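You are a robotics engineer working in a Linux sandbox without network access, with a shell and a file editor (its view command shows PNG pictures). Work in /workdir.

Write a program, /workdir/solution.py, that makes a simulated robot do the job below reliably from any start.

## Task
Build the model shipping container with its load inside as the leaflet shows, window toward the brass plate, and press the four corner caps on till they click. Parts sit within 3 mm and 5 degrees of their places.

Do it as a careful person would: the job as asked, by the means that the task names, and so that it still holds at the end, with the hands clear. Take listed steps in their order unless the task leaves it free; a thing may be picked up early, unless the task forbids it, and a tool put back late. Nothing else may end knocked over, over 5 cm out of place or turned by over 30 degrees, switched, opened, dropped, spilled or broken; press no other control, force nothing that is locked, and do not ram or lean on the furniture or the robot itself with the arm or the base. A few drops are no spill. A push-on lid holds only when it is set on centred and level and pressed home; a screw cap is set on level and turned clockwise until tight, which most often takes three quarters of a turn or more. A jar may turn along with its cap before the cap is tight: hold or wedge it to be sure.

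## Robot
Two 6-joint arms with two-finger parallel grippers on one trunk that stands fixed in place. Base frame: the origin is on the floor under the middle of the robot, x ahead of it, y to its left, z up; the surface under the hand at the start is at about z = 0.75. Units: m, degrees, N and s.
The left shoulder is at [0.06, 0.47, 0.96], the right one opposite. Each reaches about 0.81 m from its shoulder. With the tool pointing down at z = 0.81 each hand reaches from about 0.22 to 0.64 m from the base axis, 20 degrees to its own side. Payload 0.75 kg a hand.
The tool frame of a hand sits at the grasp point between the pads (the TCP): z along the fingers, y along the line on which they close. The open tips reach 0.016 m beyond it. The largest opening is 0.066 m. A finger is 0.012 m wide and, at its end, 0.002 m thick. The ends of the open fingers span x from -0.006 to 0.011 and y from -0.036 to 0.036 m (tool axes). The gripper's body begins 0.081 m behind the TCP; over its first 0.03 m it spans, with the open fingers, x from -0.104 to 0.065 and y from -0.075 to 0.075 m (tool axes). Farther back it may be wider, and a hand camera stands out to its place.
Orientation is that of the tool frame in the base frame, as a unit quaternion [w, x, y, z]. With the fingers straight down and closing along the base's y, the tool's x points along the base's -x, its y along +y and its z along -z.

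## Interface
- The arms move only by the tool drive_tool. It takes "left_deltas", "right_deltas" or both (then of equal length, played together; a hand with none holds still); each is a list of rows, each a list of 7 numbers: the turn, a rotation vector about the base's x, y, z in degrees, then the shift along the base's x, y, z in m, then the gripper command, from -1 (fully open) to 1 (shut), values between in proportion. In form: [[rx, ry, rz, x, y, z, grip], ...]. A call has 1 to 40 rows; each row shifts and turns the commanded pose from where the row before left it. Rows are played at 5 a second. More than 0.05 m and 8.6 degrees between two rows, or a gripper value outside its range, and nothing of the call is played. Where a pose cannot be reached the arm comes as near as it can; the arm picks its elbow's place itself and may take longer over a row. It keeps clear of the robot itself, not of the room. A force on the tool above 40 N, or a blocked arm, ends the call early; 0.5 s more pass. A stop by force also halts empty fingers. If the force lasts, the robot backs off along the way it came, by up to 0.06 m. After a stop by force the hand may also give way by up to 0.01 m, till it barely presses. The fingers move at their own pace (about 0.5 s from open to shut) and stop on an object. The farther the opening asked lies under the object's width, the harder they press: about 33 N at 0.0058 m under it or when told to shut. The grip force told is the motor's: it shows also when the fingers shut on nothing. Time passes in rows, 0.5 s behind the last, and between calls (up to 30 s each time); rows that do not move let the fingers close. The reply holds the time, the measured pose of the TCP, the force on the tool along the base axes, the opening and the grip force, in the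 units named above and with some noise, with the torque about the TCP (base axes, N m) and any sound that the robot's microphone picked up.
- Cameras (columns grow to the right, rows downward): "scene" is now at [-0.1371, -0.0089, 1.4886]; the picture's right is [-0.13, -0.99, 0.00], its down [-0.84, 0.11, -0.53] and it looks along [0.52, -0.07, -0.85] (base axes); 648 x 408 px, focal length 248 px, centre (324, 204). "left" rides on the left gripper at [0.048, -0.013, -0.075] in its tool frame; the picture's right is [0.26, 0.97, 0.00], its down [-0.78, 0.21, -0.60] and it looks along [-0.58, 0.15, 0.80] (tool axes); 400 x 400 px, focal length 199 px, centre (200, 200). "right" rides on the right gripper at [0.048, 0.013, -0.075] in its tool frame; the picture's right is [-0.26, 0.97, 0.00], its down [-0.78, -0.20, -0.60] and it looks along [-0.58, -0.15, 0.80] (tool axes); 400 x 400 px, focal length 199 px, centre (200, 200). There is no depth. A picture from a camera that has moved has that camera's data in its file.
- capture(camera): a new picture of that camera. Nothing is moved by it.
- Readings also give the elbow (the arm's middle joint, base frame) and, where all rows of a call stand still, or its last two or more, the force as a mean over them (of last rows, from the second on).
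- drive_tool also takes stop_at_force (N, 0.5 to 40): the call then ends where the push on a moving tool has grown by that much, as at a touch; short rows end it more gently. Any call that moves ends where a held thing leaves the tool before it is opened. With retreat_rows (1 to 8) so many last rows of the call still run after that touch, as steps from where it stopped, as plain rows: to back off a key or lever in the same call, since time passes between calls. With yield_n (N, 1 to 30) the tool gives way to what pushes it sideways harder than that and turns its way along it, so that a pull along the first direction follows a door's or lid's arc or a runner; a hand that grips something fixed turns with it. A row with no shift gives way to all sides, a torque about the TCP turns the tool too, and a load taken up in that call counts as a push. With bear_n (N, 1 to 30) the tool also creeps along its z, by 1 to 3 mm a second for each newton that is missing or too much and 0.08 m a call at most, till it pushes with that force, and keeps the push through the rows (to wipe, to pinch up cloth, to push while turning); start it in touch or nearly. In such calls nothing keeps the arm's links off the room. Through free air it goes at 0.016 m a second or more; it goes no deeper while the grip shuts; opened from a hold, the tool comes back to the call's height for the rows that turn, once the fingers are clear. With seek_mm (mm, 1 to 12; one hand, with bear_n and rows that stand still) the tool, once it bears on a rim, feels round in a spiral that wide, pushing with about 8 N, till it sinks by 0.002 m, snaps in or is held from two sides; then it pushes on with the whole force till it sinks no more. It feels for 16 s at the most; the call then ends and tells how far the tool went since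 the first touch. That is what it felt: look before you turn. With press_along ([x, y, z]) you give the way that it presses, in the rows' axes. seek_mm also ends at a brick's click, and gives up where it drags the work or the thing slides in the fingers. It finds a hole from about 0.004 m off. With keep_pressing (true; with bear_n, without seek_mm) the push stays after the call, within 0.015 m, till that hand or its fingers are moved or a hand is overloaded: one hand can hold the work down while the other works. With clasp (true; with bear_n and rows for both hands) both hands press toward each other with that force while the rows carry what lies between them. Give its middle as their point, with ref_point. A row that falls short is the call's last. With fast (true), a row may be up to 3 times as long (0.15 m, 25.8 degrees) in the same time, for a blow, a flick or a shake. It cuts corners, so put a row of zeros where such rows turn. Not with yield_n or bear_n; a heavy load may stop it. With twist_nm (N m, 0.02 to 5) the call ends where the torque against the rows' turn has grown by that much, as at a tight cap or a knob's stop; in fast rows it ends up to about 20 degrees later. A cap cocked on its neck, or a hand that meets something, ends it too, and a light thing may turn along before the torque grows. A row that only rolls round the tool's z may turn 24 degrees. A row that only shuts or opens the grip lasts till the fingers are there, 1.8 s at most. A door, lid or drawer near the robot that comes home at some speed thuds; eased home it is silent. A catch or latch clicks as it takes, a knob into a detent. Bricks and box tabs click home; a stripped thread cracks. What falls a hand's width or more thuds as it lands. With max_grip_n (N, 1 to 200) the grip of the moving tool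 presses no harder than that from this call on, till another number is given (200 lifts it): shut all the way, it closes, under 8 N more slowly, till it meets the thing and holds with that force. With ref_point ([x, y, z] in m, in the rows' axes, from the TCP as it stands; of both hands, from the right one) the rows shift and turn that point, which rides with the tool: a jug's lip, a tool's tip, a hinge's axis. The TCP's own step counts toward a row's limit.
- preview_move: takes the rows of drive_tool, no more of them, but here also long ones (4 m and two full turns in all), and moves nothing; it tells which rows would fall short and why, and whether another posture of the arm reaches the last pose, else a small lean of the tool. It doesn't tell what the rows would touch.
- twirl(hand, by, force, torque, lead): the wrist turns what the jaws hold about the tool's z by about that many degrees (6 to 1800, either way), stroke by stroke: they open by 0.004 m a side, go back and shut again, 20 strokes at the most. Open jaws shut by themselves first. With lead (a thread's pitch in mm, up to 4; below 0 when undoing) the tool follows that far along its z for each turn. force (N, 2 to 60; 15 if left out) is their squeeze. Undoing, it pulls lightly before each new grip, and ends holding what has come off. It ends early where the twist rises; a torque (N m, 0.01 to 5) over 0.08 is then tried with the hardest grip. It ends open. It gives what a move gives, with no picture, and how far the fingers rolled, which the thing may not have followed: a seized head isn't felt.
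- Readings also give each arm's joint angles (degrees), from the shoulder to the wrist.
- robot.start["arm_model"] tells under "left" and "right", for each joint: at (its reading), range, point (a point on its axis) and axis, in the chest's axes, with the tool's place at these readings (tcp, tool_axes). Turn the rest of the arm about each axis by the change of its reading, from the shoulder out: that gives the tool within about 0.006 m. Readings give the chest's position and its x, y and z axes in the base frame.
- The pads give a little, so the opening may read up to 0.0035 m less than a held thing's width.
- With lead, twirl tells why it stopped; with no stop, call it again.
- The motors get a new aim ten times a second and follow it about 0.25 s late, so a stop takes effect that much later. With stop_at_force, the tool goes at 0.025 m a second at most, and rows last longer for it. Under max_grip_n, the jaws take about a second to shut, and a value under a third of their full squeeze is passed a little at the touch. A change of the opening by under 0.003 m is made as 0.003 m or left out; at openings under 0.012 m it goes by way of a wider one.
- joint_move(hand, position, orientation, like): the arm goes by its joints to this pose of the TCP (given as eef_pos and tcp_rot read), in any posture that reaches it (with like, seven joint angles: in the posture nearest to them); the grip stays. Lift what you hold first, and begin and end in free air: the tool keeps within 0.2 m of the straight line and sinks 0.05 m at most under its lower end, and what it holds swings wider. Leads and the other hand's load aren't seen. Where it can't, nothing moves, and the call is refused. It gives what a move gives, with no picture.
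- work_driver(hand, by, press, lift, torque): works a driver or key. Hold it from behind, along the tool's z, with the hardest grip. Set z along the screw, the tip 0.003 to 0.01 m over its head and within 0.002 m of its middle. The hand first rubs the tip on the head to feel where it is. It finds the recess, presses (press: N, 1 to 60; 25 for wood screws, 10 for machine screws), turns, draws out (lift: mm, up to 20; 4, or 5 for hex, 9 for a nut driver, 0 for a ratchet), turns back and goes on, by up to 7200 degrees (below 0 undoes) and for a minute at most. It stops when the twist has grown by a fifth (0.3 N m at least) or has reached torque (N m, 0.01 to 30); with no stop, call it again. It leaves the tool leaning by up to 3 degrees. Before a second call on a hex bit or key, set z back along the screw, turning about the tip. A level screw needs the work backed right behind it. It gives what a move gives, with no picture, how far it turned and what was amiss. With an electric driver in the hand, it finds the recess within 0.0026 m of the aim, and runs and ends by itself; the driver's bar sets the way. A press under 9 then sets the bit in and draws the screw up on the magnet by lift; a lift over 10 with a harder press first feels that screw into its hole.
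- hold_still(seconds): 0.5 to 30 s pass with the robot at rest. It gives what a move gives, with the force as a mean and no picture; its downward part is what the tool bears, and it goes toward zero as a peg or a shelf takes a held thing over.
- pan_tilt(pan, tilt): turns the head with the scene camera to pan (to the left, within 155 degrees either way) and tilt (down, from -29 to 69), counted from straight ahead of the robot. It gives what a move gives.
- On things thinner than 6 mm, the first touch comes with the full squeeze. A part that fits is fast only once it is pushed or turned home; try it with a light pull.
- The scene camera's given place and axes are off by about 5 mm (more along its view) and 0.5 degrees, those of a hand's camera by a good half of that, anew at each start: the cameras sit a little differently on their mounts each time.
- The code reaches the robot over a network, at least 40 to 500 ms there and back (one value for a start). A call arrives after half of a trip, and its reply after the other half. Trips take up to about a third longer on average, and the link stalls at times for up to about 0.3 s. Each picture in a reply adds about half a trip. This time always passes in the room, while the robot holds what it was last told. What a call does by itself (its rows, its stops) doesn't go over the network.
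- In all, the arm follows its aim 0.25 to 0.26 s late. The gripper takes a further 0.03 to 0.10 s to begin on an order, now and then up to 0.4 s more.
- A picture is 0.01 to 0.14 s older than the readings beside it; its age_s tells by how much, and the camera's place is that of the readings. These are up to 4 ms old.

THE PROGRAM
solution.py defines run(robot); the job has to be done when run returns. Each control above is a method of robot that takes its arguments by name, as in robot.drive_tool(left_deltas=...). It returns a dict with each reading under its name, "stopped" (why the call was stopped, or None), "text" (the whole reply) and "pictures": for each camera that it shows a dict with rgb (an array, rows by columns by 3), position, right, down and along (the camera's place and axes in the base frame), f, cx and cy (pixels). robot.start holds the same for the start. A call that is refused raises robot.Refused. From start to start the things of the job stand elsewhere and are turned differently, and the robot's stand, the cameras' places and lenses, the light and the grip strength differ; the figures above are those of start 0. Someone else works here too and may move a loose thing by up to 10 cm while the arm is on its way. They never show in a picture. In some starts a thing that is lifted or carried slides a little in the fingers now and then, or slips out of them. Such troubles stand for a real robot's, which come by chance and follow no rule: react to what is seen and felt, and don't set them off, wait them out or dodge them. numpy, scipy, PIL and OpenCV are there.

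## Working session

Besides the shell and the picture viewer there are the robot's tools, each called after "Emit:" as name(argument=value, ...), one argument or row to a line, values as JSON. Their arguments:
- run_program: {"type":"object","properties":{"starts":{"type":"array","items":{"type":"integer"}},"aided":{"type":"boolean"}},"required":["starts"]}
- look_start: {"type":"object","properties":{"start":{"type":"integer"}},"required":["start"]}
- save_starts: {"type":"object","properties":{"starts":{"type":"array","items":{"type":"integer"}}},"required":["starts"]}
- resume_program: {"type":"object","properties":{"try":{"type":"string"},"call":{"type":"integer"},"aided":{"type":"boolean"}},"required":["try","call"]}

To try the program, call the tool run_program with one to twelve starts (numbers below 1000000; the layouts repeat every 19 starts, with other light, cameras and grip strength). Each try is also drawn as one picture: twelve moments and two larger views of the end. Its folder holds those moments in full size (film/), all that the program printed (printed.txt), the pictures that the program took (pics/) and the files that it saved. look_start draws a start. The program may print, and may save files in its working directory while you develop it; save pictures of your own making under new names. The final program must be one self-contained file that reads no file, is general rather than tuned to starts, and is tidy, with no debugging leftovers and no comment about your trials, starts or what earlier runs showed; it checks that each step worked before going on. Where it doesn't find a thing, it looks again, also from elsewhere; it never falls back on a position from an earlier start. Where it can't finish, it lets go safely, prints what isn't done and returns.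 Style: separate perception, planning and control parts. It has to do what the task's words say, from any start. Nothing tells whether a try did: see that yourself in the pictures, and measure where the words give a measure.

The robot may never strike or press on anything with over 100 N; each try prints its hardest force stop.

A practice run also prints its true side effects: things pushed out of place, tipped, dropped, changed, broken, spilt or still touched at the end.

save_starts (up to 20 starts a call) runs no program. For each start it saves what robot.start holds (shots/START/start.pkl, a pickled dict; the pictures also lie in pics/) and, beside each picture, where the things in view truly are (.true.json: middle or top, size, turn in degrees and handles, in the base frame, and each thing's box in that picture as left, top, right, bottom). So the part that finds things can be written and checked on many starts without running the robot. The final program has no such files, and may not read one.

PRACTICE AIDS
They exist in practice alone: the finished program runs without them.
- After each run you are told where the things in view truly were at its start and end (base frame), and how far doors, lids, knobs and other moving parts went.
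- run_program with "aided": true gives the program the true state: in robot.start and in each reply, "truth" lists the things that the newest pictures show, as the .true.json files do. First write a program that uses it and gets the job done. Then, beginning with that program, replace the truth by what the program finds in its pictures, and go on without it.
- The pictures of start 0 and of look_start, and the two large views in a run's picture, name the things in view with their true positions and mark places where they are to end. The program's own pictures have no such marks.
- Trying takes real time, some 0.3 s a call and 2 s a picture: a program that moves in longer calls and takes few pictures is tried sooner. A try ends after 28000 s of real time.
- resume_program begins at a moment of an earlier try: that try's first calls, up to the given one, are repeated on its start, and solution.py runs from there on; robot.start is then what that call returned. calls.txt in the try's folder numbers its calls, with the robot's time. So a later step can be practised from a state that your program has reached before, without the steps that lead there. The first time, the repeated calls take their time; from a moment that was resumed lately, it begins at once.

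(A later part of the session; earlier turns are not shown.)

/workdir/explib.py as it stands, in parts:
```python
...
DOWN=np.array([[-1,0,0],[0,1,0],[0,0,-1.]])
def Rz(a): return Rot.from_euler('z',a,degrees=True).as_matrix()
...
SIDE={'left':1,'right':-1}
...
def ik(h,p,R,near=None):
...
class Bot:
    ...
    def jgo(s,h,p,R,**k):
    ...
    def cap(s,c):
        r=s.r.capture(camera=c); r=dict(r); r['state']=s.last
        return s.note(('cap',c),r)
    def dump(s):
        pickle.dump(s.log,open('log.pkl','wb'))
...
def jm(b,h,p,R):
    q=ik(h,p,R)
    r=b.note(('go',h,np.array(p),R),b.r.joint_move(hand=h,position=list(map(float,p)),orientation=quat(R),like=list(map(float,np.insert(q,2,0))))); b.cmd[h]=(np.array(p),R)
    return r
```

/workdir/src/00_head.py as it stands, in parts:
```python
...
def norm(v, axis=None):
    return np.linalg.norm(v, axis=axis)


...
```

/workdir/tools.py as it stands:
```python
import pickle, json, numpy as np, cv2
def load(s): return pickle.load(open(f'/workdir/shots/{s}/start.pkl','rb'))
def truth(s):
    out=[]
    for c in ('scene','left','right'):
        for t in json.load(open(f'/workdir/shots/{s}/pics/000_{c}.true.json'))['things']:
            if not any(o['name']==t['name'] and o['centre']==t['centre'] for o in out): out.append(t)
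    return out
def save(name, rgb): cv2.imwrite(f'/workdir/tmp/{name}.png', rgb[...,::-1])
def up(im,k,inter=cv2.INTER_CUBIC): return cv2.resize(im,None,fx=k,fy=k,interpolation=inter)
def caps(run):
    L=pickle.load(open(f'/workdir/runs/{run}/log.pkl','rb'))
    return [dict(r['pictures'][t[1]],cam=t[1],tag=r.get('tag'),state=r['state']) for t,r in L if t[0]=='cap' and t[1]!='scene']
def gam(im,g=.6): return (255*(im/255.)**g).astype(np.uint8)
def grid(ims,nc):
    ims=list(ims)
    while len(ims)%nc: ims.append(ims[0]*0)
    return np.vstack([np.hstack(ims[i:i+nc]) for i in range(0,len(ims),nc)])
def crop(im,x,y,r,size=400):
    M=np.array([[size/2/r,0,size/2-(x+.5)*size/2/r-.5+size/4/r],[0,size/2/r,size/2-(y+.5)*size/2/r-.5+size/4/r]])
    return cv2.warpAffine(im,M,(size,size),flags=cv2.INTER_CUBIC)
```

View /workdir/tmp/a.png

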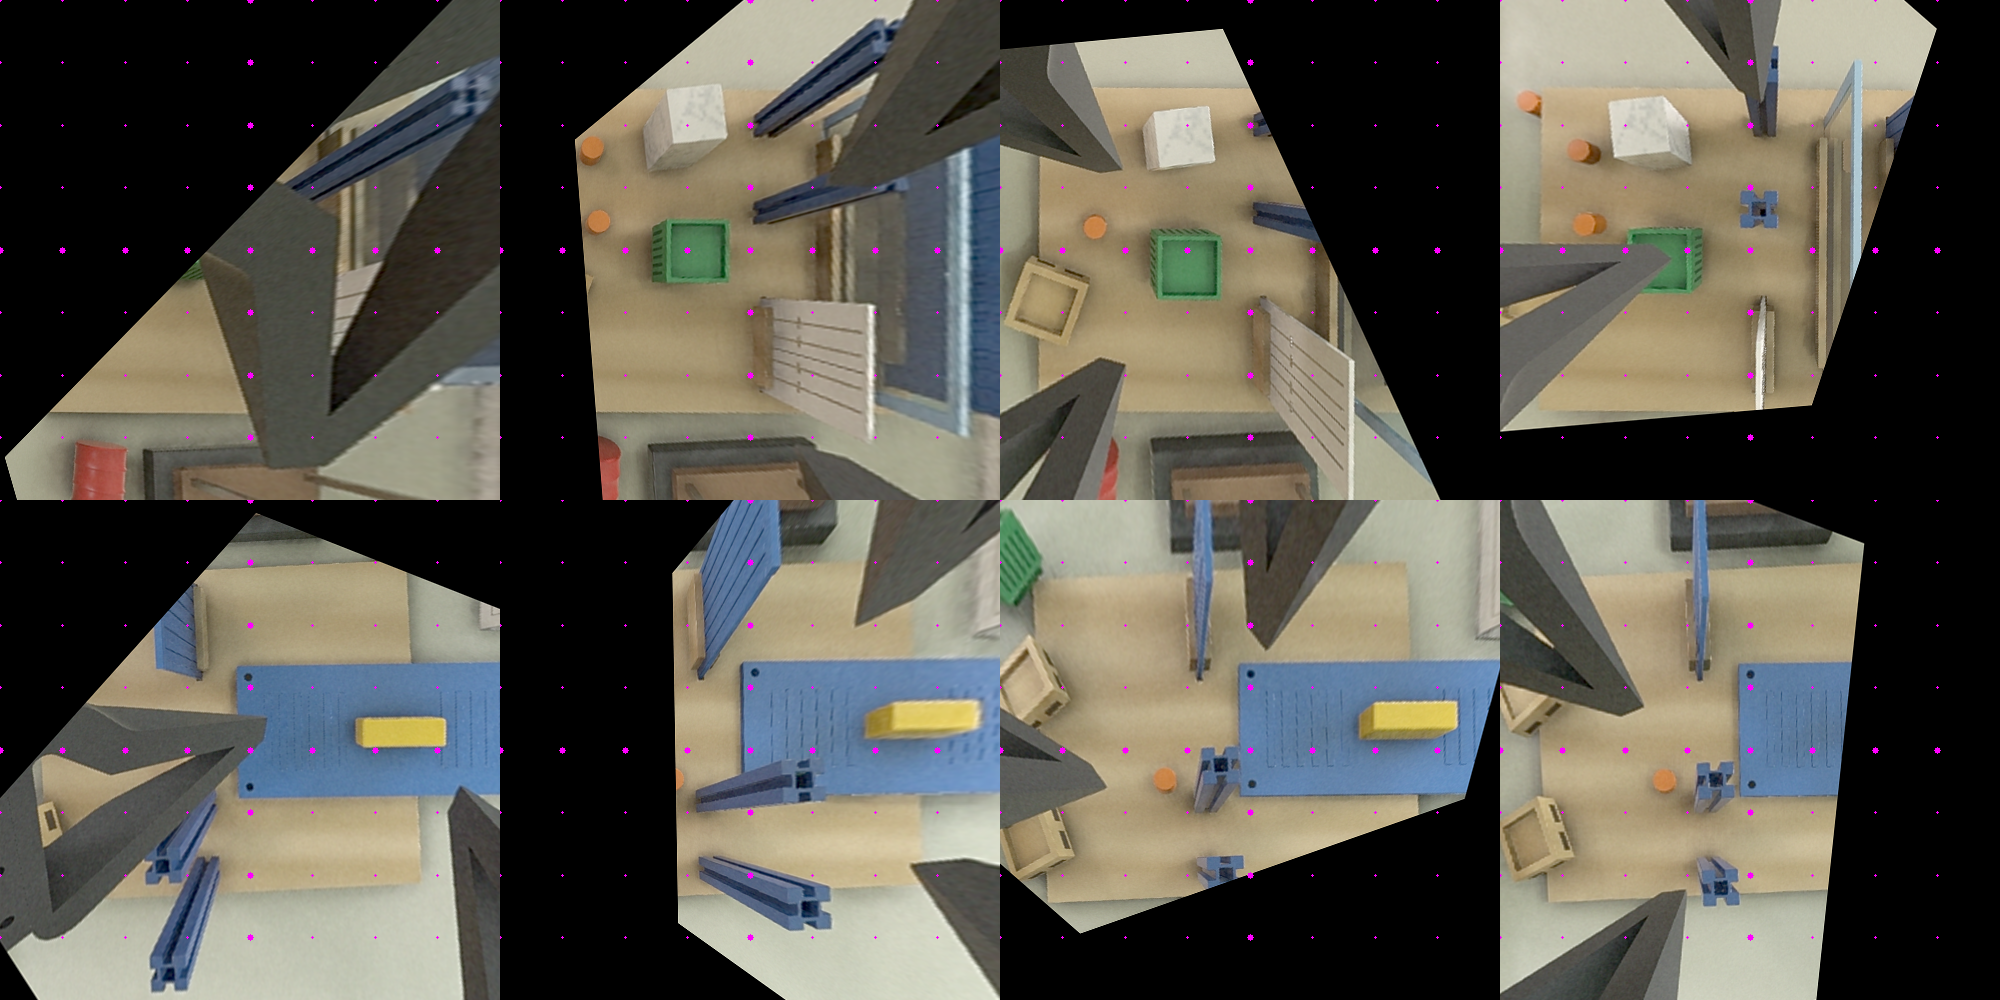

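View /workdir/tmp/b.png

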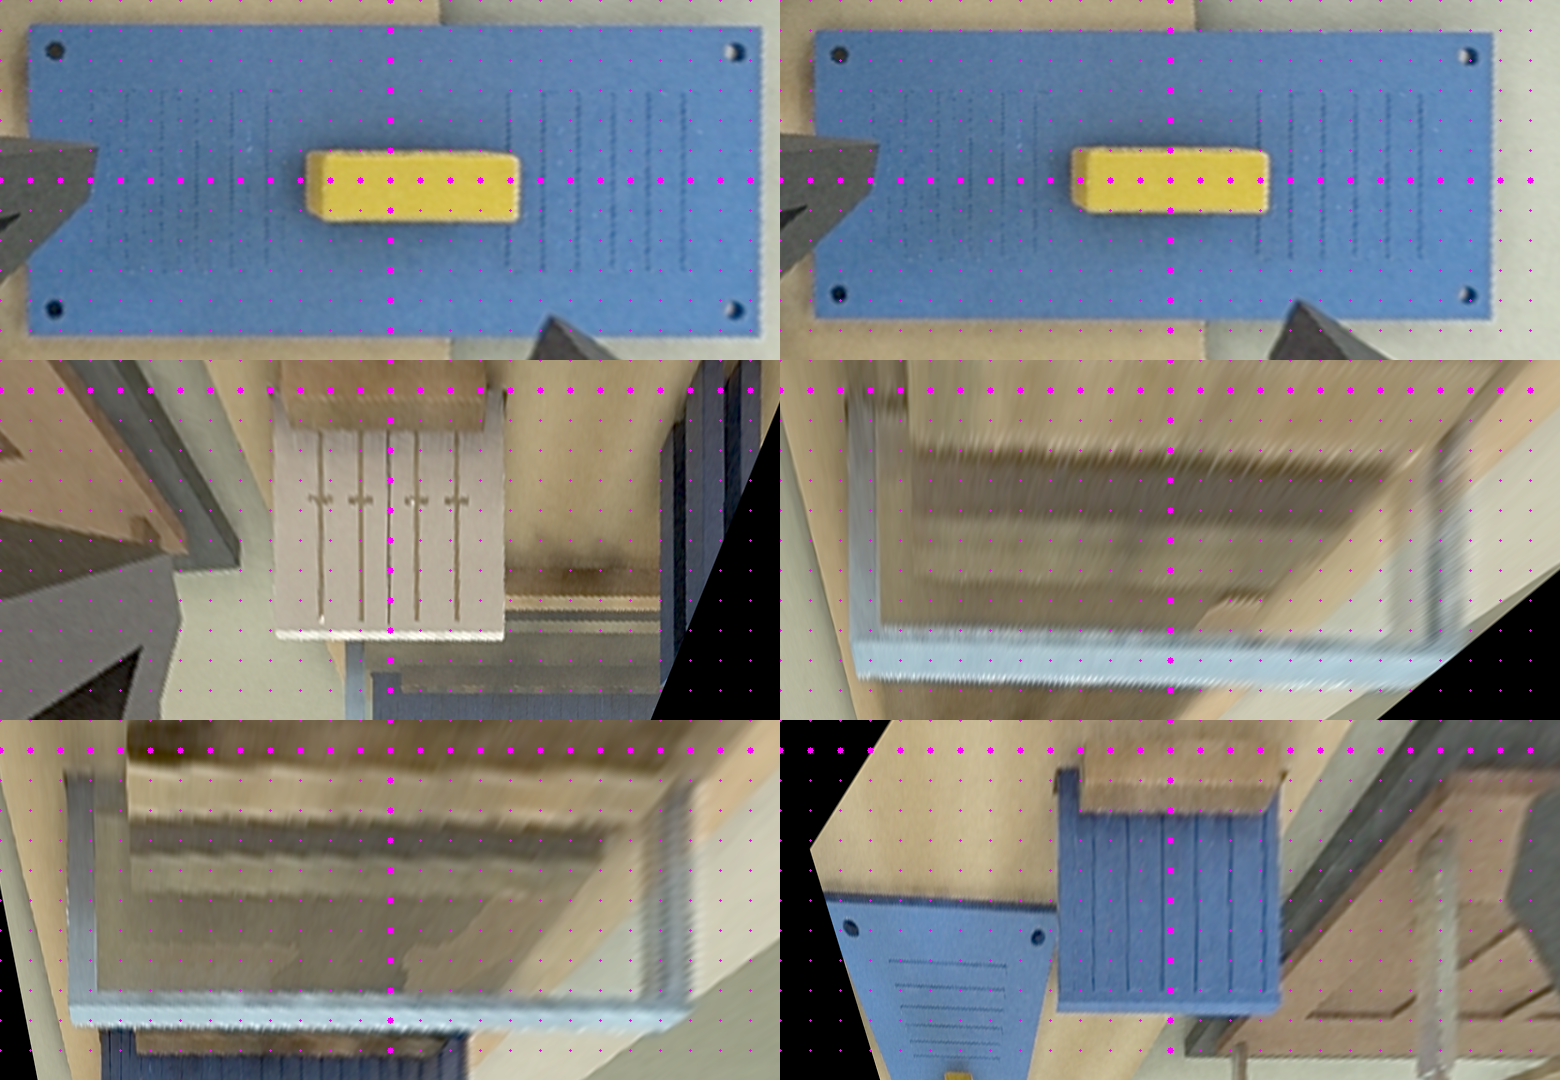

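View /workdir/tmp/s13.png

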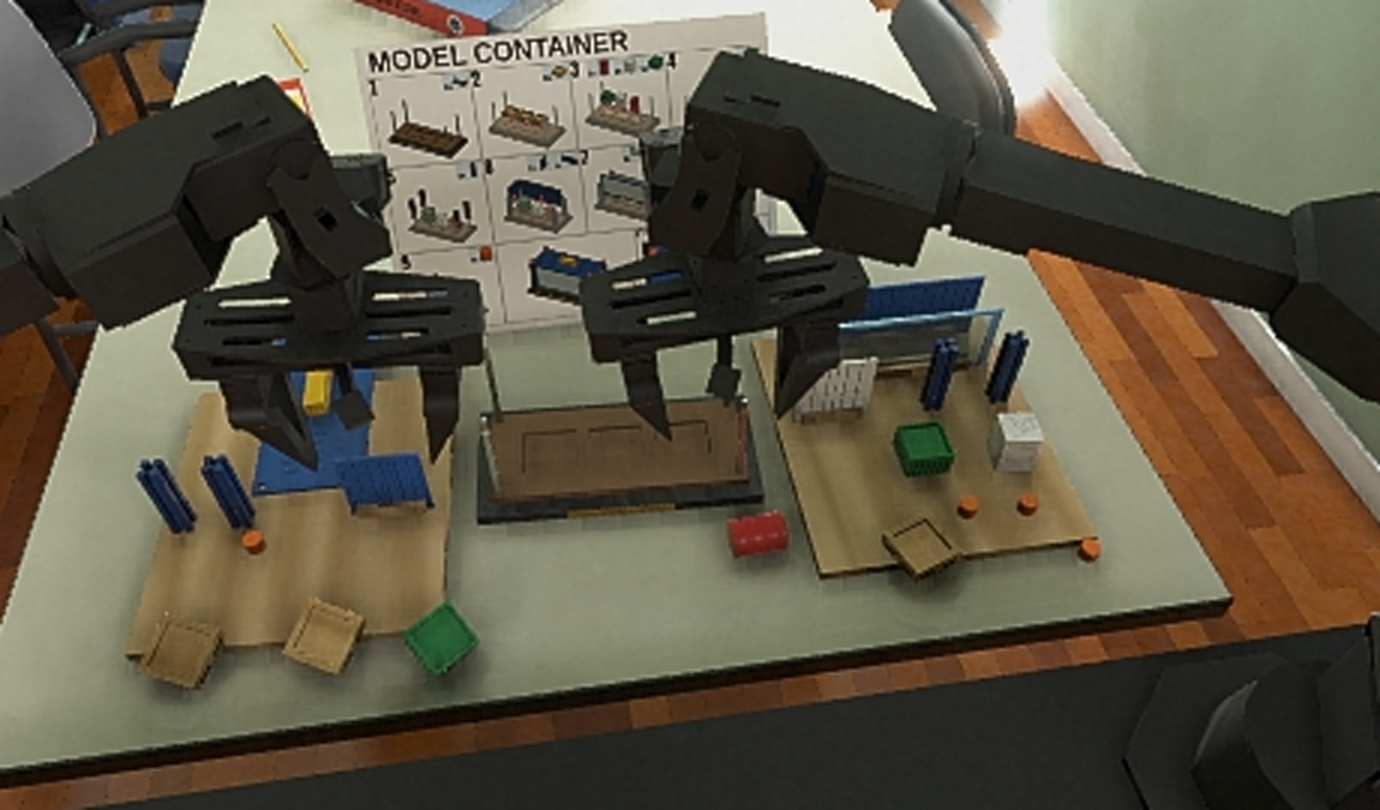

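View /workdir/tmp/m1.png

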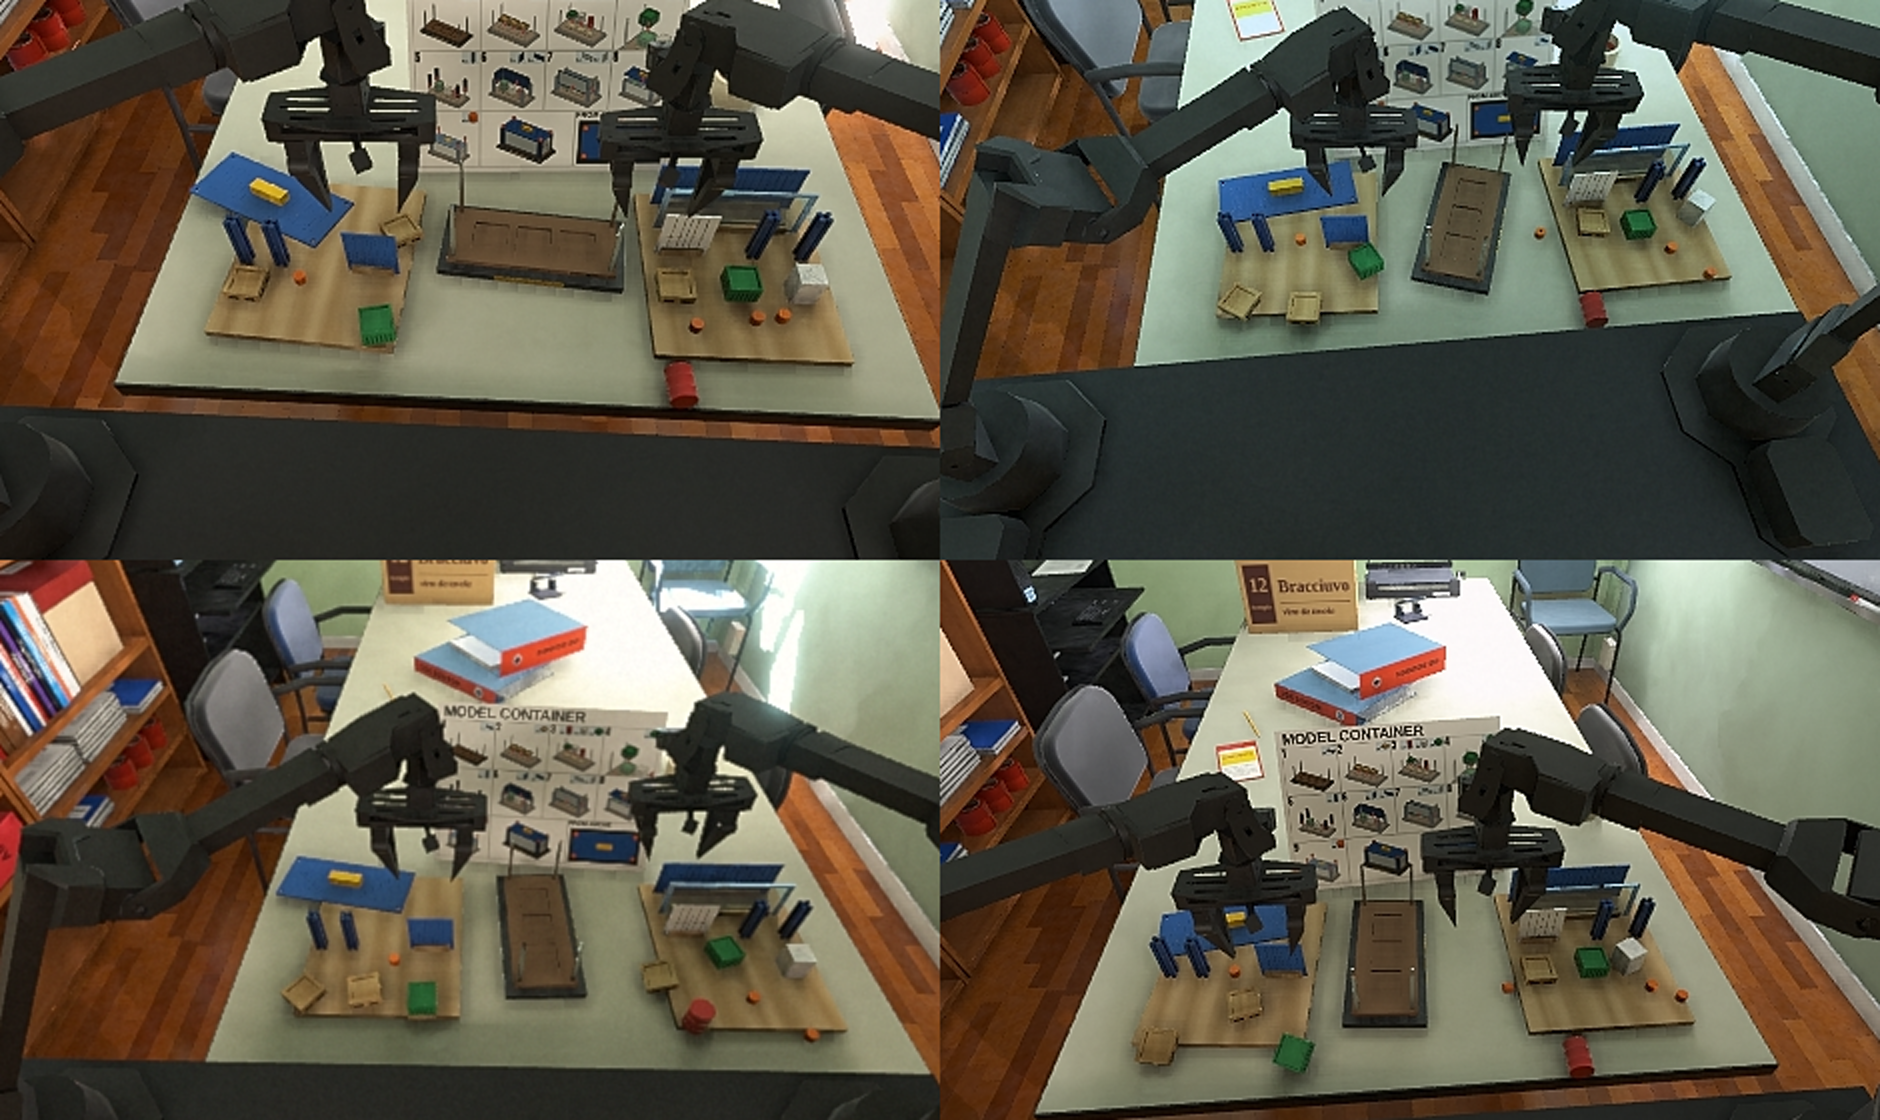

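```bash
cd /workdir && grep -E "^---|plinth" tmp/all.txt | awk '{printf "%s ", $0; if (NR%2==0) print ""}' | sed -E 's/\[-0\.1[0-9 .e-]*\]//; s/199.0 199.0//; s/\[0.27, 0.132, 0.122\]//' ; ls runs/007_start13 runs/008_start13; python -c "
import tools
s=tools.load(0); print(s.keys()); print(s['text'][:1500]); print({k:(v if k!='rgb' else v.shape) for k,v in s['pictures']['left'].items()})"
```

```text
--- 0 [-7.2, 58.3]  247.5  [-0.0001, 0.0, 0.96]     model plinth [0.552, -0.051, 0.811]  -96.0 0 
--- 1 [-10.7, 45.2]  283.8  [-0.0, -0.0, 0.96]     model plinth [0.491, -0.066, 0.811]  5.0 0 
--- 2 [14.2, 55.2]  297.3  [-0.0, -0.0001, 0.9598]     model plinth [0.5, 0.018, 0.811]  22.0 0 
--- 3 [-16.2, 54.0]  312.5  [-0.0001, -0.0001, 0.9601]     model plinth [0.462, -0.141, 0.811]  -85.0 0 
--- 4 [3.3, 56.2]  324.3  [-0.0, -0.0, 0.96]     model plinth [0.512, -0.059, 0.811]  -95.0 0 
--- 5 [-5.0, 61.8]  262.2  [-0.0, 0.0, 0.96]     model plinth [0.443, -0.156, 0.811]  -19.0 0 
--- 6 [1.3, 47.1]  265.4  [-0.0001, -0.0001, 0.9599]     model plinth [0.464, -0.118, 0.811]  2.0 0 
--- 7 [-4.3, 43.9]  276.8  [-0.0, -0.0001, 0.96]     model plinth [0.491, -0.009, 0.811]  -4.0 0 
--- 8 [4.4, 49.7]  288.7  [-0.0001, -0.0001, 0.9599]     model plinth [0.501, -0.056, 0.811]  14.0 0 
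--- 9 [-6.3, 53.8]  300.3  [0.0, 0.0001, 0.96]     model plinth [0.493, -0.15, 0.811]  -90.0 0 
--- 10 [6.8, 59.1]  287.4  [0.0001, -0.0, 0.96]     model plinth [0.505, 0.055, 0.811]  -97.0 0 
--- 11 [7.5, 40.7]  264.7  [-0.0, 0.0001, 0.9601]     model plinth [0.526, -0.05, 0.811]  57.0 0 
--- 12 [-3.9, 59.6]  256.9  [-0.0001, -0.0002, 0.9599]     model plinth [0.497, -0.054, 0.811]  -91.0 0 
--- 13 [-8.7, 48.8]  329.8  [-0.0001, -0.0001, 0.9599]     model plinth [0.492, -0.058, 0.811]  -93.0 0 
--- 14 [7.0, 52.2]  253.1  [0.0, 0.0002, 0.9597]     model plinth [0.501, 0.016, 0.811]  26.0 0 
--- 15 [-2.5, 56.8]  331.8  [-0.0, 0.0001, 0.96]     model plinth [0.521, -0.049, 0.811]  -99.0 0 
--- 16 [-10.1, 54.5]  324.7  [0.0, 0.0001, 0.9601]     model plinth [0.503, -0.01, 0.811]  -23.0 0 
--- 17 [-3.1, 52.8]  306.2  [-0.0, 0.0001, 0.96]     model plinth [0.508, -0.105, 0.811]  -83.0 0 
--- 18 [2.1, 62.1]  254.9  [-0.0001, -0.0001, 0.9599]     model plinth [0.455, -0.105, 0.811]  -97.0 0 
runs/007_start13:
calls.txt
film
film.png
pics
printed.txt
solution.py

runs/008_start13:
calls.txt
film
film.png
log.pkl
pics
printed.txt
solution.py
dict_keys(['stopped', 'text', 'clock', 'left_eef_pos', 'left_tcp_rot', 'left_contact_force', 'left_moment', 'left_gripper_width', 'left_finger_force', 'left_joint angles', 'left_elbow', 'right_eef_pos', 'right_tcp_rot', 'right_contact_force', 'right_moment', 'right_gripper_width', 'right_finger_force', 'right_joint angles', 'right_elbow', 'chest position', 'chest axes', 'head pan, tilt', 'pictures', 'arm_model'])
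clock: 0.0
left_eef_pos: [0.3244, 0.1406, 1.0381]
left_tcp_rot: [-0.005, 0.002, 1.0, 0.007]
left_contact_force: [-0.4, 0.3, 0.3]
left_moment: [-0.02, 0.0, 0.01]
left_gripper_width: 0.066
left_finger_force: 0.0
left_joint angles: [51.3, 13.0, 0.0, 77.1, 0.0, 90.9, 51.1]
left_elbow: [0.1392, 0.3719, 1.239]
right_eef_pos: [0.3162, -0.1575, 1.0891]
right_tcp_rot: [-0.004, -0.001, 1.0, -0.006]
right_contact_force: [0.4, 0.1, 0.6]
right_moment: [-0.04, 0.03, 0.01]
right_gripper_width: 0.066
right_finger_force: 0.1
right_joint angles: [50.7, 10.0, 0.0, 71.6, -0.1, 99.3, 50.5]
right_elbow: [0.13, -0.3838, 1.2451]
chest position: [-0.0001, 0.0, 0.96]
chest axes: [[1.0, -0.0002, 0.0], [0.0002, 1.0, 0.0], [0.0, 0.0, 1.0]]
head pan, tilt: [-7.2, 58.3]
{'position': array([0.276 , 0.1266, 1.113 ]), 'right': array([-0.252 ,  0.9676,  0.0164]), 'down': array([0.7829, 0.1939, 0.5912]), 'along': array([ 0.5688,  0.1619, -0.8064]), 'f': 199.0, 'cx': 200.0, 'cy': 200.0, 'age_s': 0.026, 'rgb': (400, 400, 3)}
```

View /workdir/runs/008_start13/film.png

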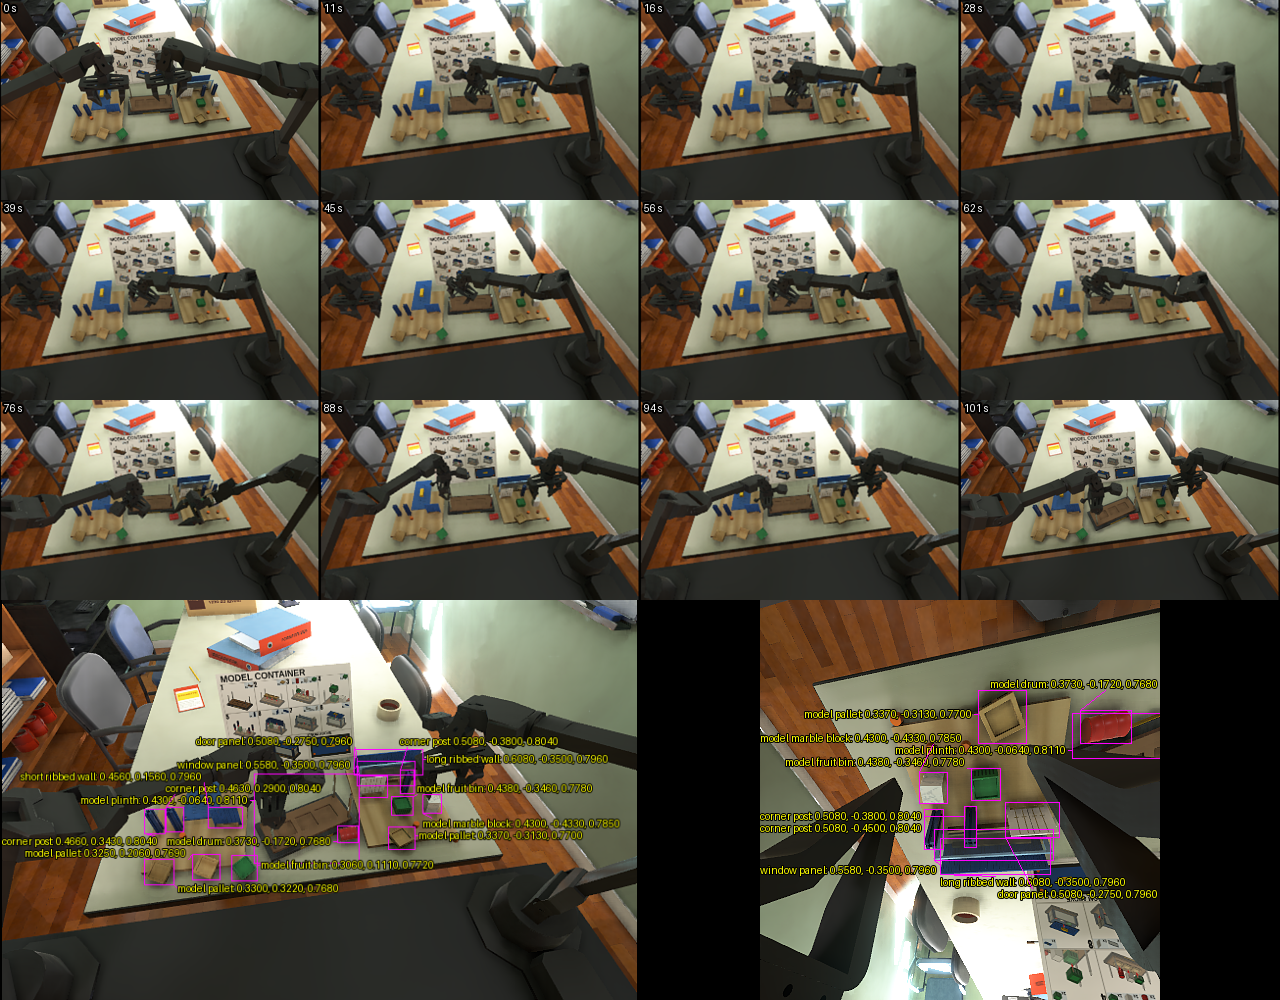

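```bash
cd /workdir && tail -30 runs/008_start13/printed.txt | cut -c1-400; ls runs/008_start13/film
```

```text
[0.4 1.5 1. ] [-0.5  0.4 -1.4] [-0.1 -0.1 -0.4] [ 0.6 -0.5  0.3] [0.2 0.4 1.5] [-0.4 -0.4 -0.9] [0.2 0.3 1.7]
[2.  2.4 1.3] [0.9 0.7 0.8] [ 0.5 -0.4  0.1] [-0.3 -0.4 -0.1] [0.5 0.5 0.8] [ 0.4  0.8 -0.3] [-0.9 -0.8  0.6]
[ 0.4 -0.   0.3] [ 0.4 -0.  -0.6] [ 0.1 -0.2 -0.8] [-0.6 -0.2 -0.1] [-0.1  0.2  1. ] [-0.2 -0.3 -0.7] [-0.7 -0.8 -0.8]
[-0.7 -0.4 -0.7] [ 0.7 -1.5 -2.1] [ 0.6 -0.1  1.3] [ 0.4  0.4 -0.4] [-0.   0.6 -0.3] [-0.1  0.6 -0.1] [0.5 1.3 0.2]
[[-0.24  0.29  0.02 -0.29 -0.17 -0.21]
 [ 0.16  2.02  0.76  0.21  0.11  0.25]]
[ 0.3  0.8 -0.4] [ 1.   0.7 -0.1] [-0.1 -1.  -1. ] [1.1 0.9 3.7] [0.1 1.6 2.3] [-0.3 -1.2 -1.4] [-1.1  0.9 -0.3]
[ 0.   0.8 -0. ] [ 0.   0.  -1.3] [0.1 0.2 2. ] [-0.8  0.1  0.2] [-1.5 -1.  -0.5] [-0.2  0.1  0.5] [0.9 1.3 0.8]
[ 0.  -0.3 -0.7] [ 0.  -0.5 -1.3] [-0.5 -1.  -1.3] [0.6 0.6 1.4] [ 0.1 -0.5 -1.7] [-0.9 -1.3 -0.9] [1.  1.  1.8]
[-0.4 -0.8 -1.9] [-1.  -0.3 -2.4] [0.9 0.7 0.2] [-0.8 -1.  -0.5] [-1.1 -0.6 -0.3] [0.9 1.2 0.1] [-0.3  0.6  0.1]
[[-0.27  0.42  0.15 -0.14 -0.12 -0.17]
 [ 0.17  2.18  0.97  0.31  0.18  0.23]]
go left [0.5 0.1 0.8] err [-1.4  1.9 -4.1] [0.8 0.5 0.2] None [0.6, -0.9, 1.6] 0.0331 []
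go left [0.5 0.1 0.8] err [-1.   2.  -4.8] [0.6 0.5 0.2] None [0.0, 0.4, 5.6] 0.0058 []
go left [0.4 0.  0.8] err [17.7 10.5 -3. ] [-0.5 -0.7  1.3] None [13.6, -8.6, 5.4] 0.006 []
go left [0.4 0.  0.8] err [28.6 19.4 -2.9] [-0.3 -0.9  2.9] None [15.0, -6.1, 5.2] 0.0058 []
go left [0.4 0.  0.8] err [39.1 27.6 -3.1] [ 0.1 -0.9  4.3] None [15.5, -2.4, 7.3] 0.006 []
go left [0.4 0.  0.8] err [44.  32.6 -3.5] [ 0.5 -0.8  5.7] None [13.8, 1.2, 8.2] 0.006 []
go left [0.4 0.  0.8] err [47.9 33.9 -3.6] [ 0.8 -0.8  6. ] None [13.3, 2.4, 7.4] 0.0062 []
go left [0.3 0.  0.8] err [46.5 31.4 -4. ] [ 0.7 -0.7  5.8] None [12.0, 4.1, 8.6] 0.0067 []
go left [0.3 0.  0.8] err [19.6 13.7 -5.2] [ 0.8 -0.5  1.9] None [6.0, 0.1, 1.7] 0.0336 []
go left [0.3 0.  0.9] err [ -3.7   2.3 -27.1] [ 2.2  1.2 -0.3] None [0.1, 0.1, -1.0] 0.0326 []
00_0s.png
01_11s.png
02_16s.png
03_28s.png
04_39s.png
05_45s.png
06_56s.png
07_62s.png
08_76s.png
09_88s.png
10_94s.png
11_101s.png
```

```bash
cd /workdir && cat > r1.py <<'E'
import numpy as np, tools
def need(p,yaw,axes,s,lim=.59):
    best=99
    for a in axes:
        d=np.array([np.cos(yaw+a),np.sin(yaw+a),0])
        for t in np.arange(0,76,1):
            ok=False
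            for sg in (1,-1):
                z=d*sg*np.sin(np.radians(t))-np.array([0,0,np.cos(np.radians(t))])
                if np.linalg.norm(p-.2*z-[.06,.47*s,.96])<lim: ok=True
            if ok: best=min(best,t); break
    return best
A=[0,np.pi/2]; Rn=np.radians(np.arange(0,180,15))
jobs=[('p-',-64,0,60,A),('p0',0,0,60,A),('p+',64,0,60,A),('bin2',-64,0,110,A),('drum',64,0,90,Rn)]+[('post',x,y,205,A) for x in(-113,113) for y in(-43,43)]+[('short',-113,0,205,[np.pi/2]),('door',113,0,205,[np.pi/2]),('long',0,43,205,[0]),('win',0,-43,205,[0]),('roof',0,0,150,[0])]+[('cap',x,y,140,Rn) for x in(-113,113) for y in(-43,43)]
print('  '+' '.join('%6s'%j[0] for j in jobs))
for st in range(19):
    t=[t for t in tools.truth(st) if 'plinth' in t['name']][0]; c=np.array(t['centre']); yaw=np.radians(t['yaw'])
    out=[]
    for n,x,y,z,ax in jobs:
        p=np.array([c[0]+(x*np.cos(yaw)-y*np.sin(yaw))/1000,c[1]+(x*np.sin(yaw)+y*np.cos(yaw))/1000,.75+z/1000])
        out.append('%3d/%2d'%(need(p,yaw,ax,1),need(p,yaw,ax,-1)))
    print('%2d'%st,' '.join(out))
E
python r1.py
```

```text
      p-     p0     p+   bin2   drum   post   post   post   post  short   door   long    win   roof    cap    cap    cap    cap
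 0  35/47  99/25  99/ 6  36/48  59/ 5  20/56  43/99  99/ 0  99/17  31/99  99/ 5  99/53  59/23  99/30  11/39  32/59  63/ 0  99/ 9
 1  23/ 0  38/ 2  99/20  25/ 0  44/17  35/ 0  12/ 0  99/34  99/56  24/ 0  99/99  50/23  99/ 3  99/ 7  28/ 0   6/ 0  99/25  45/39
 2   7/ 5  14/23  24/45   9/ 7  21/40  24/ 0   0/ 9  56/61  30/99  12/ 1  42/99  25/39  99/25  58/27  19/ 0   0/ 2  43/53  20/71
 3  32/ 0  58/ 0  99/ 0  33/ 0  99/ 0  18/ 2  36/25  99/ 0  99/ 0  42/14  99/ 0  99/ 0  51/ 0  58/ 0  11/ 0  24/14  99/ 0  99/ 0
 4  26/28  57/10  99/ 0  28/30  50/ 0  12/40  35/75  99/ 0  99/ 4  23/99  99/ 0  99/35  44/10  60/15   4/28  24/45  56/ 0  99/ 0
 5  46/ 0  99/ 0  99/ 0  46/ 0  99/ 0  50/ 0  25/ 0  99/ 0  99/14  38/ 0  99/ 3  58/ 0  99/ 0  99/ 0  31/ 0  13/ 0  99/ 0  99/ 6
 6  32/ 0  51/ 0  99/ 0  34/ 0  54/ 1  45/ 0  20/ 0  99/16  99/33  32/ 0  99/39  99/ 3  99/ 0  99/ 0  36/ 0  13/ 0  99/ 9  54/22
 7   5/ 2  24/17  46/38   8/ 4  32/26  16/ 0   0/15  99/48  55/99   5/ 4  99/99  22/57  53/18  29/28   8/ 0   0/ 9  58/30  38/50
 8  23/ 0  34/ 6  51/25  25/ 0  40/23  38/ 0  14/ 0  99/41  57/58  26/ 0  99/99  68/24  99/ 9  99/11  32/ 0   9/ 0  72/33  39/45
 9  52/ 0  99/ 0  99/ 0  52/ 0  99/ 0  30/10  60/34  99/ 0  99/ 0  52/23  99/ 0  99/ 9  67/ 0  99/ 0  19/ 3  35/20  99/ 0  99/ 0
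10   0/99   8/38  24/18   0/70  19/15   0/99  10/99  38/ 5  69/26   0/99  52/18  48/60   8/36  18/42   0/62   4/99  22/ 0  41/14
11  44/ 0  35/12  29/32  45/ 0  30/31  99/ 0  45/ 0  47/61  22/51  60/ 0  34/99  99/18  99/25  99/16  70/ 0  36/ 0  43/54  17/46
12  20/25  41/ 7  99/ 0  23/28  46/ 0   6/37  29/71  99/ 0  99/ 3  17/73  99/ 0  73/34  36/ 7  45/13   0/25  17/41  53/ 0  99/ 0
13  21/23  43/ 4  99/ 0  23/25  46/ 0   6/35  29/64  99/ 0  99/ 0  18/99  99/ 0  99/29  36/ 5  46/10   0/24  18/40  52/ 0  99/ 0
14   9/ 3  14/22  22/43  11/ 5  21/40  26/ 0   3/ 6  52/62  27/99  15/ 0  39/99  32/37  99/25  99/26  22/ 0   0/ 0  42/54  18/71
15  25/34  47/14  99/ 0  27/35  48/ 0  12/46  36/99  99/ 0  99/ 6  24/99  99/ 0  99/37  47/15  99/19   5/34  26/51  51/ 0  99/ 0
16   3/10  21/16  43/26   5/11  39/23   6/ 3   0/27  99/31  60/58   0/15  99/43  24/99  37/33  25/99   0/ 0   0/22  68/22  52/45
17  32/10  60/ 0  99/ 0  34/12  99/ 0  18/22  39/46  99/ 0  99/ 3  39/33  99/ 0  99/34  50/ 0  60/ 3  10/11  25/30  99/ 0  99/ 0
18  28/ 1  52/ 0  99/ 0  30/ 3  53/ 0  12/16  35/34  99/ 0  99/ 0  23/38  99/ 0  99/ 4  42/ 0  54/ 0   3/ 9  22/23  60/ 0  99/ 0
```

```bash
cd /workdir && cat > sv.py <<'E'
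MOUNT={'left':(np.array([48.2,-12.7,-73.9])/1000,Rot.from_rotvec([-31.163,-23.958,72.394],degrees=True).as_matrix()),'right':(np.array([48.3,12.8,-74.0])/1000,Rot.from_rotvec([-25.688,-33.37,100.77],degrees=True).as_matrix())}
def look(h,eye,at,az):
    "az: direction (for the left arm) in which the camera's line of sight leans from the fingers"
    s=SIDE[h]; eye=np.array(eye)*[1,s,1]; at=np.array([at[0],at[1]*s,.76]); a=(at-eye)/np.linalg.norm(at-eye)
    R=Rz(az*s)@DOWN; c=R@MOUNT[h][1][:,2]; ax=np.cross(c,a)
    R=Rot.from_rotvec(ax/np.linalg.norm(ax)*np.arccos(c@a)).as_matrix()@R
    return eye-R@MOUNT[h][0],R
MID=[((.27,.07,1.05),(.43,.0),-15),((.43,.17,1.03),(.46,.0),-80),((.33,.10,1.03),(.45,.12),30),((.36,.04,1.06),(.42,.0),-40),((.47,.20,1.06),(.38,.05),-130)]
OUT=[((.29,.30,1.06),(.43,.30),0),((.40,.48,1.05),(.44,.28),-75),((.42,.22,1.06),(.44,.34),70),((.33,.40,1.10),(.40,.33),-30),((.55,.36,1.06),(.47,.28),-120)]
E
cat explib.py sv.py > solution.py; cat >> solution.py <<'E'
def run(robot):
    t=time.time(); b=Bot(robot)
    for h in SIDE: jm(b,h,*look(h,*OUT[0]))
    b.cap('scene')
    for h in SIDE:
        for v in [OUT[0]]+MID+OUT[2:]+[OUT[1]]:
            if b.jgo(h,*look(h,*v),quiet=True) is not None: b.cap(h)
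    b.dump(); print('real',t,time.time()-t,'sim',b.last['clock'])
E
python -c "
import solution as S, numpy as np
for h in S.SIDE:
  for v in S.MID+S.OUT:
    p,R=S.look(h,*v); print(h,v,p.round(3),np.degrees(np.arccos(-R[2,2])).round(),None if S.ik(h,p,R) is None else S.ik(h,p,R).round())
"
```

```text
left ((0.27, 0.07, 1.05), (0.43, 0.0), -15) [0.308 0.052 0.972] 12.0 [54. 24. 73. 12. 80. 30.]
left ((0.43, 0.17, 1.03), (0.46, 0.0), -80) [0.437 0.126 0.953] 8.0 [ 41.  39.  52.   4.  96. -44.]
left ((0.33, 0.1, 1.03), (0.45, 0.12), 30) [0.363 0.103 0.947] 20.0 [43. 19. 88. 19. 64. 58.]
left ((0.36, 0.04, 1.06), (0.42, 0.0), -40) [0.374 0.03  0.972] 23.0 None
left ((0.47, 0.2, 1.06), (0.38, 0.05), -130) [0.448 0.165 0.981] 7.0 [ 40.  31.  60.  -6.  93. -91.]
left ((0.29, 0.3, 1.06), (0.43, 0.3), 0) [0.324 0.299 0.978] 13.0 [ 26.  -2. 110.  12.  79.  19.]
left ((0.4, 0.48, 1.05), (0.44, 0.28), -75) [0.408 0.433 0.975] 9.0 [  5.   6.  99.   2.  83. -77.]
left ((0.42, 0.22, 1.06), (0.44, 0.34), 70) [0.425 0.249 0.976] 15.0 [25. 10. 94. 14. 70. 90.]
left ((0.33, 0.4, 1.1), (0.4, 0.33), -30) [0.344 0.383 1.014] 23.0 [ 14.   4.  98.   5. 102. -21.]
left ((0.55, 0.36, 1.06), (0.47, 0.28), -120) [0.529 0.342 0.975] 20.0 [  22.   33.   59.  -18.   97. -104.]
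right ((0.27, 0.07, 1.05), (0.43, 0.0), -15) [ 0.309 -0.052  0.972] 12.0 [54. 24. 73. 12. 80. 30.]
right ((0.43, 0.17, 1.03), (0.46, 0.0), -80) [ 0.437 -0.126  0.953] 8.0 [ 41.  39.  52.   4.  96. -44.]
right ((0.33, 0.1, 1.03), (0.45, 0.12), 30) [ 0.363 -0.103  0.947] 20.0 [43. 19. 88. 19. 64. 58.]
right ((0.36, 0.04, 1.06), (0.42, 0.0), -40) [ 0.374 -0.03   0.972] 23.0 None
right ((0.47, 0.2, 1.06), (0.38, 0.05), -130) [ 0.448 -0.165  0.981] 7.0 [ 40.  31.  60.  -6.  93. -91.]
right ((0.29, 0.3, 1.06), (0.43, 0.3), 0) [ 0.324 -0.299  0.977] 13.0 [ 26.  -2. 110.  12.  79.  19.]
right ((0.4, 0.48, 1.05), (0.44, 0.28), -75) [ 0.408 -0.433  0.975] 9.0 [  5.   6.  99.   2.  83. -77.]
right ((0.42, 0.22, 1.06), (0.44, 0.34), 70) [ 0.425 -0.249  0.976] 15.0 [25. 10. 94. 14. 70. 90.]
right ((0.33, 0.4, 1.1), (0.4, 0.33), -30) [ 0.344 -0.384  1.013] 23.0 [ 14.   4.  98.   5. 101. -21.]
right ((0.55, 0.36, 1.06), (0.47, 0.28), -120) [ 0.529 -0.341  0.975] 20.0 [  22.   33.   59.  -18.   97. -104.]
```

```bash
cd /workdir && sed -i 's/((.36,.04,1.06),(.42,.0),-40)/((.33,.05,1.03),(.45,-.07),-45)/' sv.py solution.py && python -c "
import solution as S, numpy as np
p,R=S.look('left',*S.MID[3]); print(p,S.ik('left',p,R))"
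```

```text
[0.3604363  0.0181803  0.95249595] [53.51129213 44.06227614 42.7704776   7.83928142 95.8255619   4.42416501]
```

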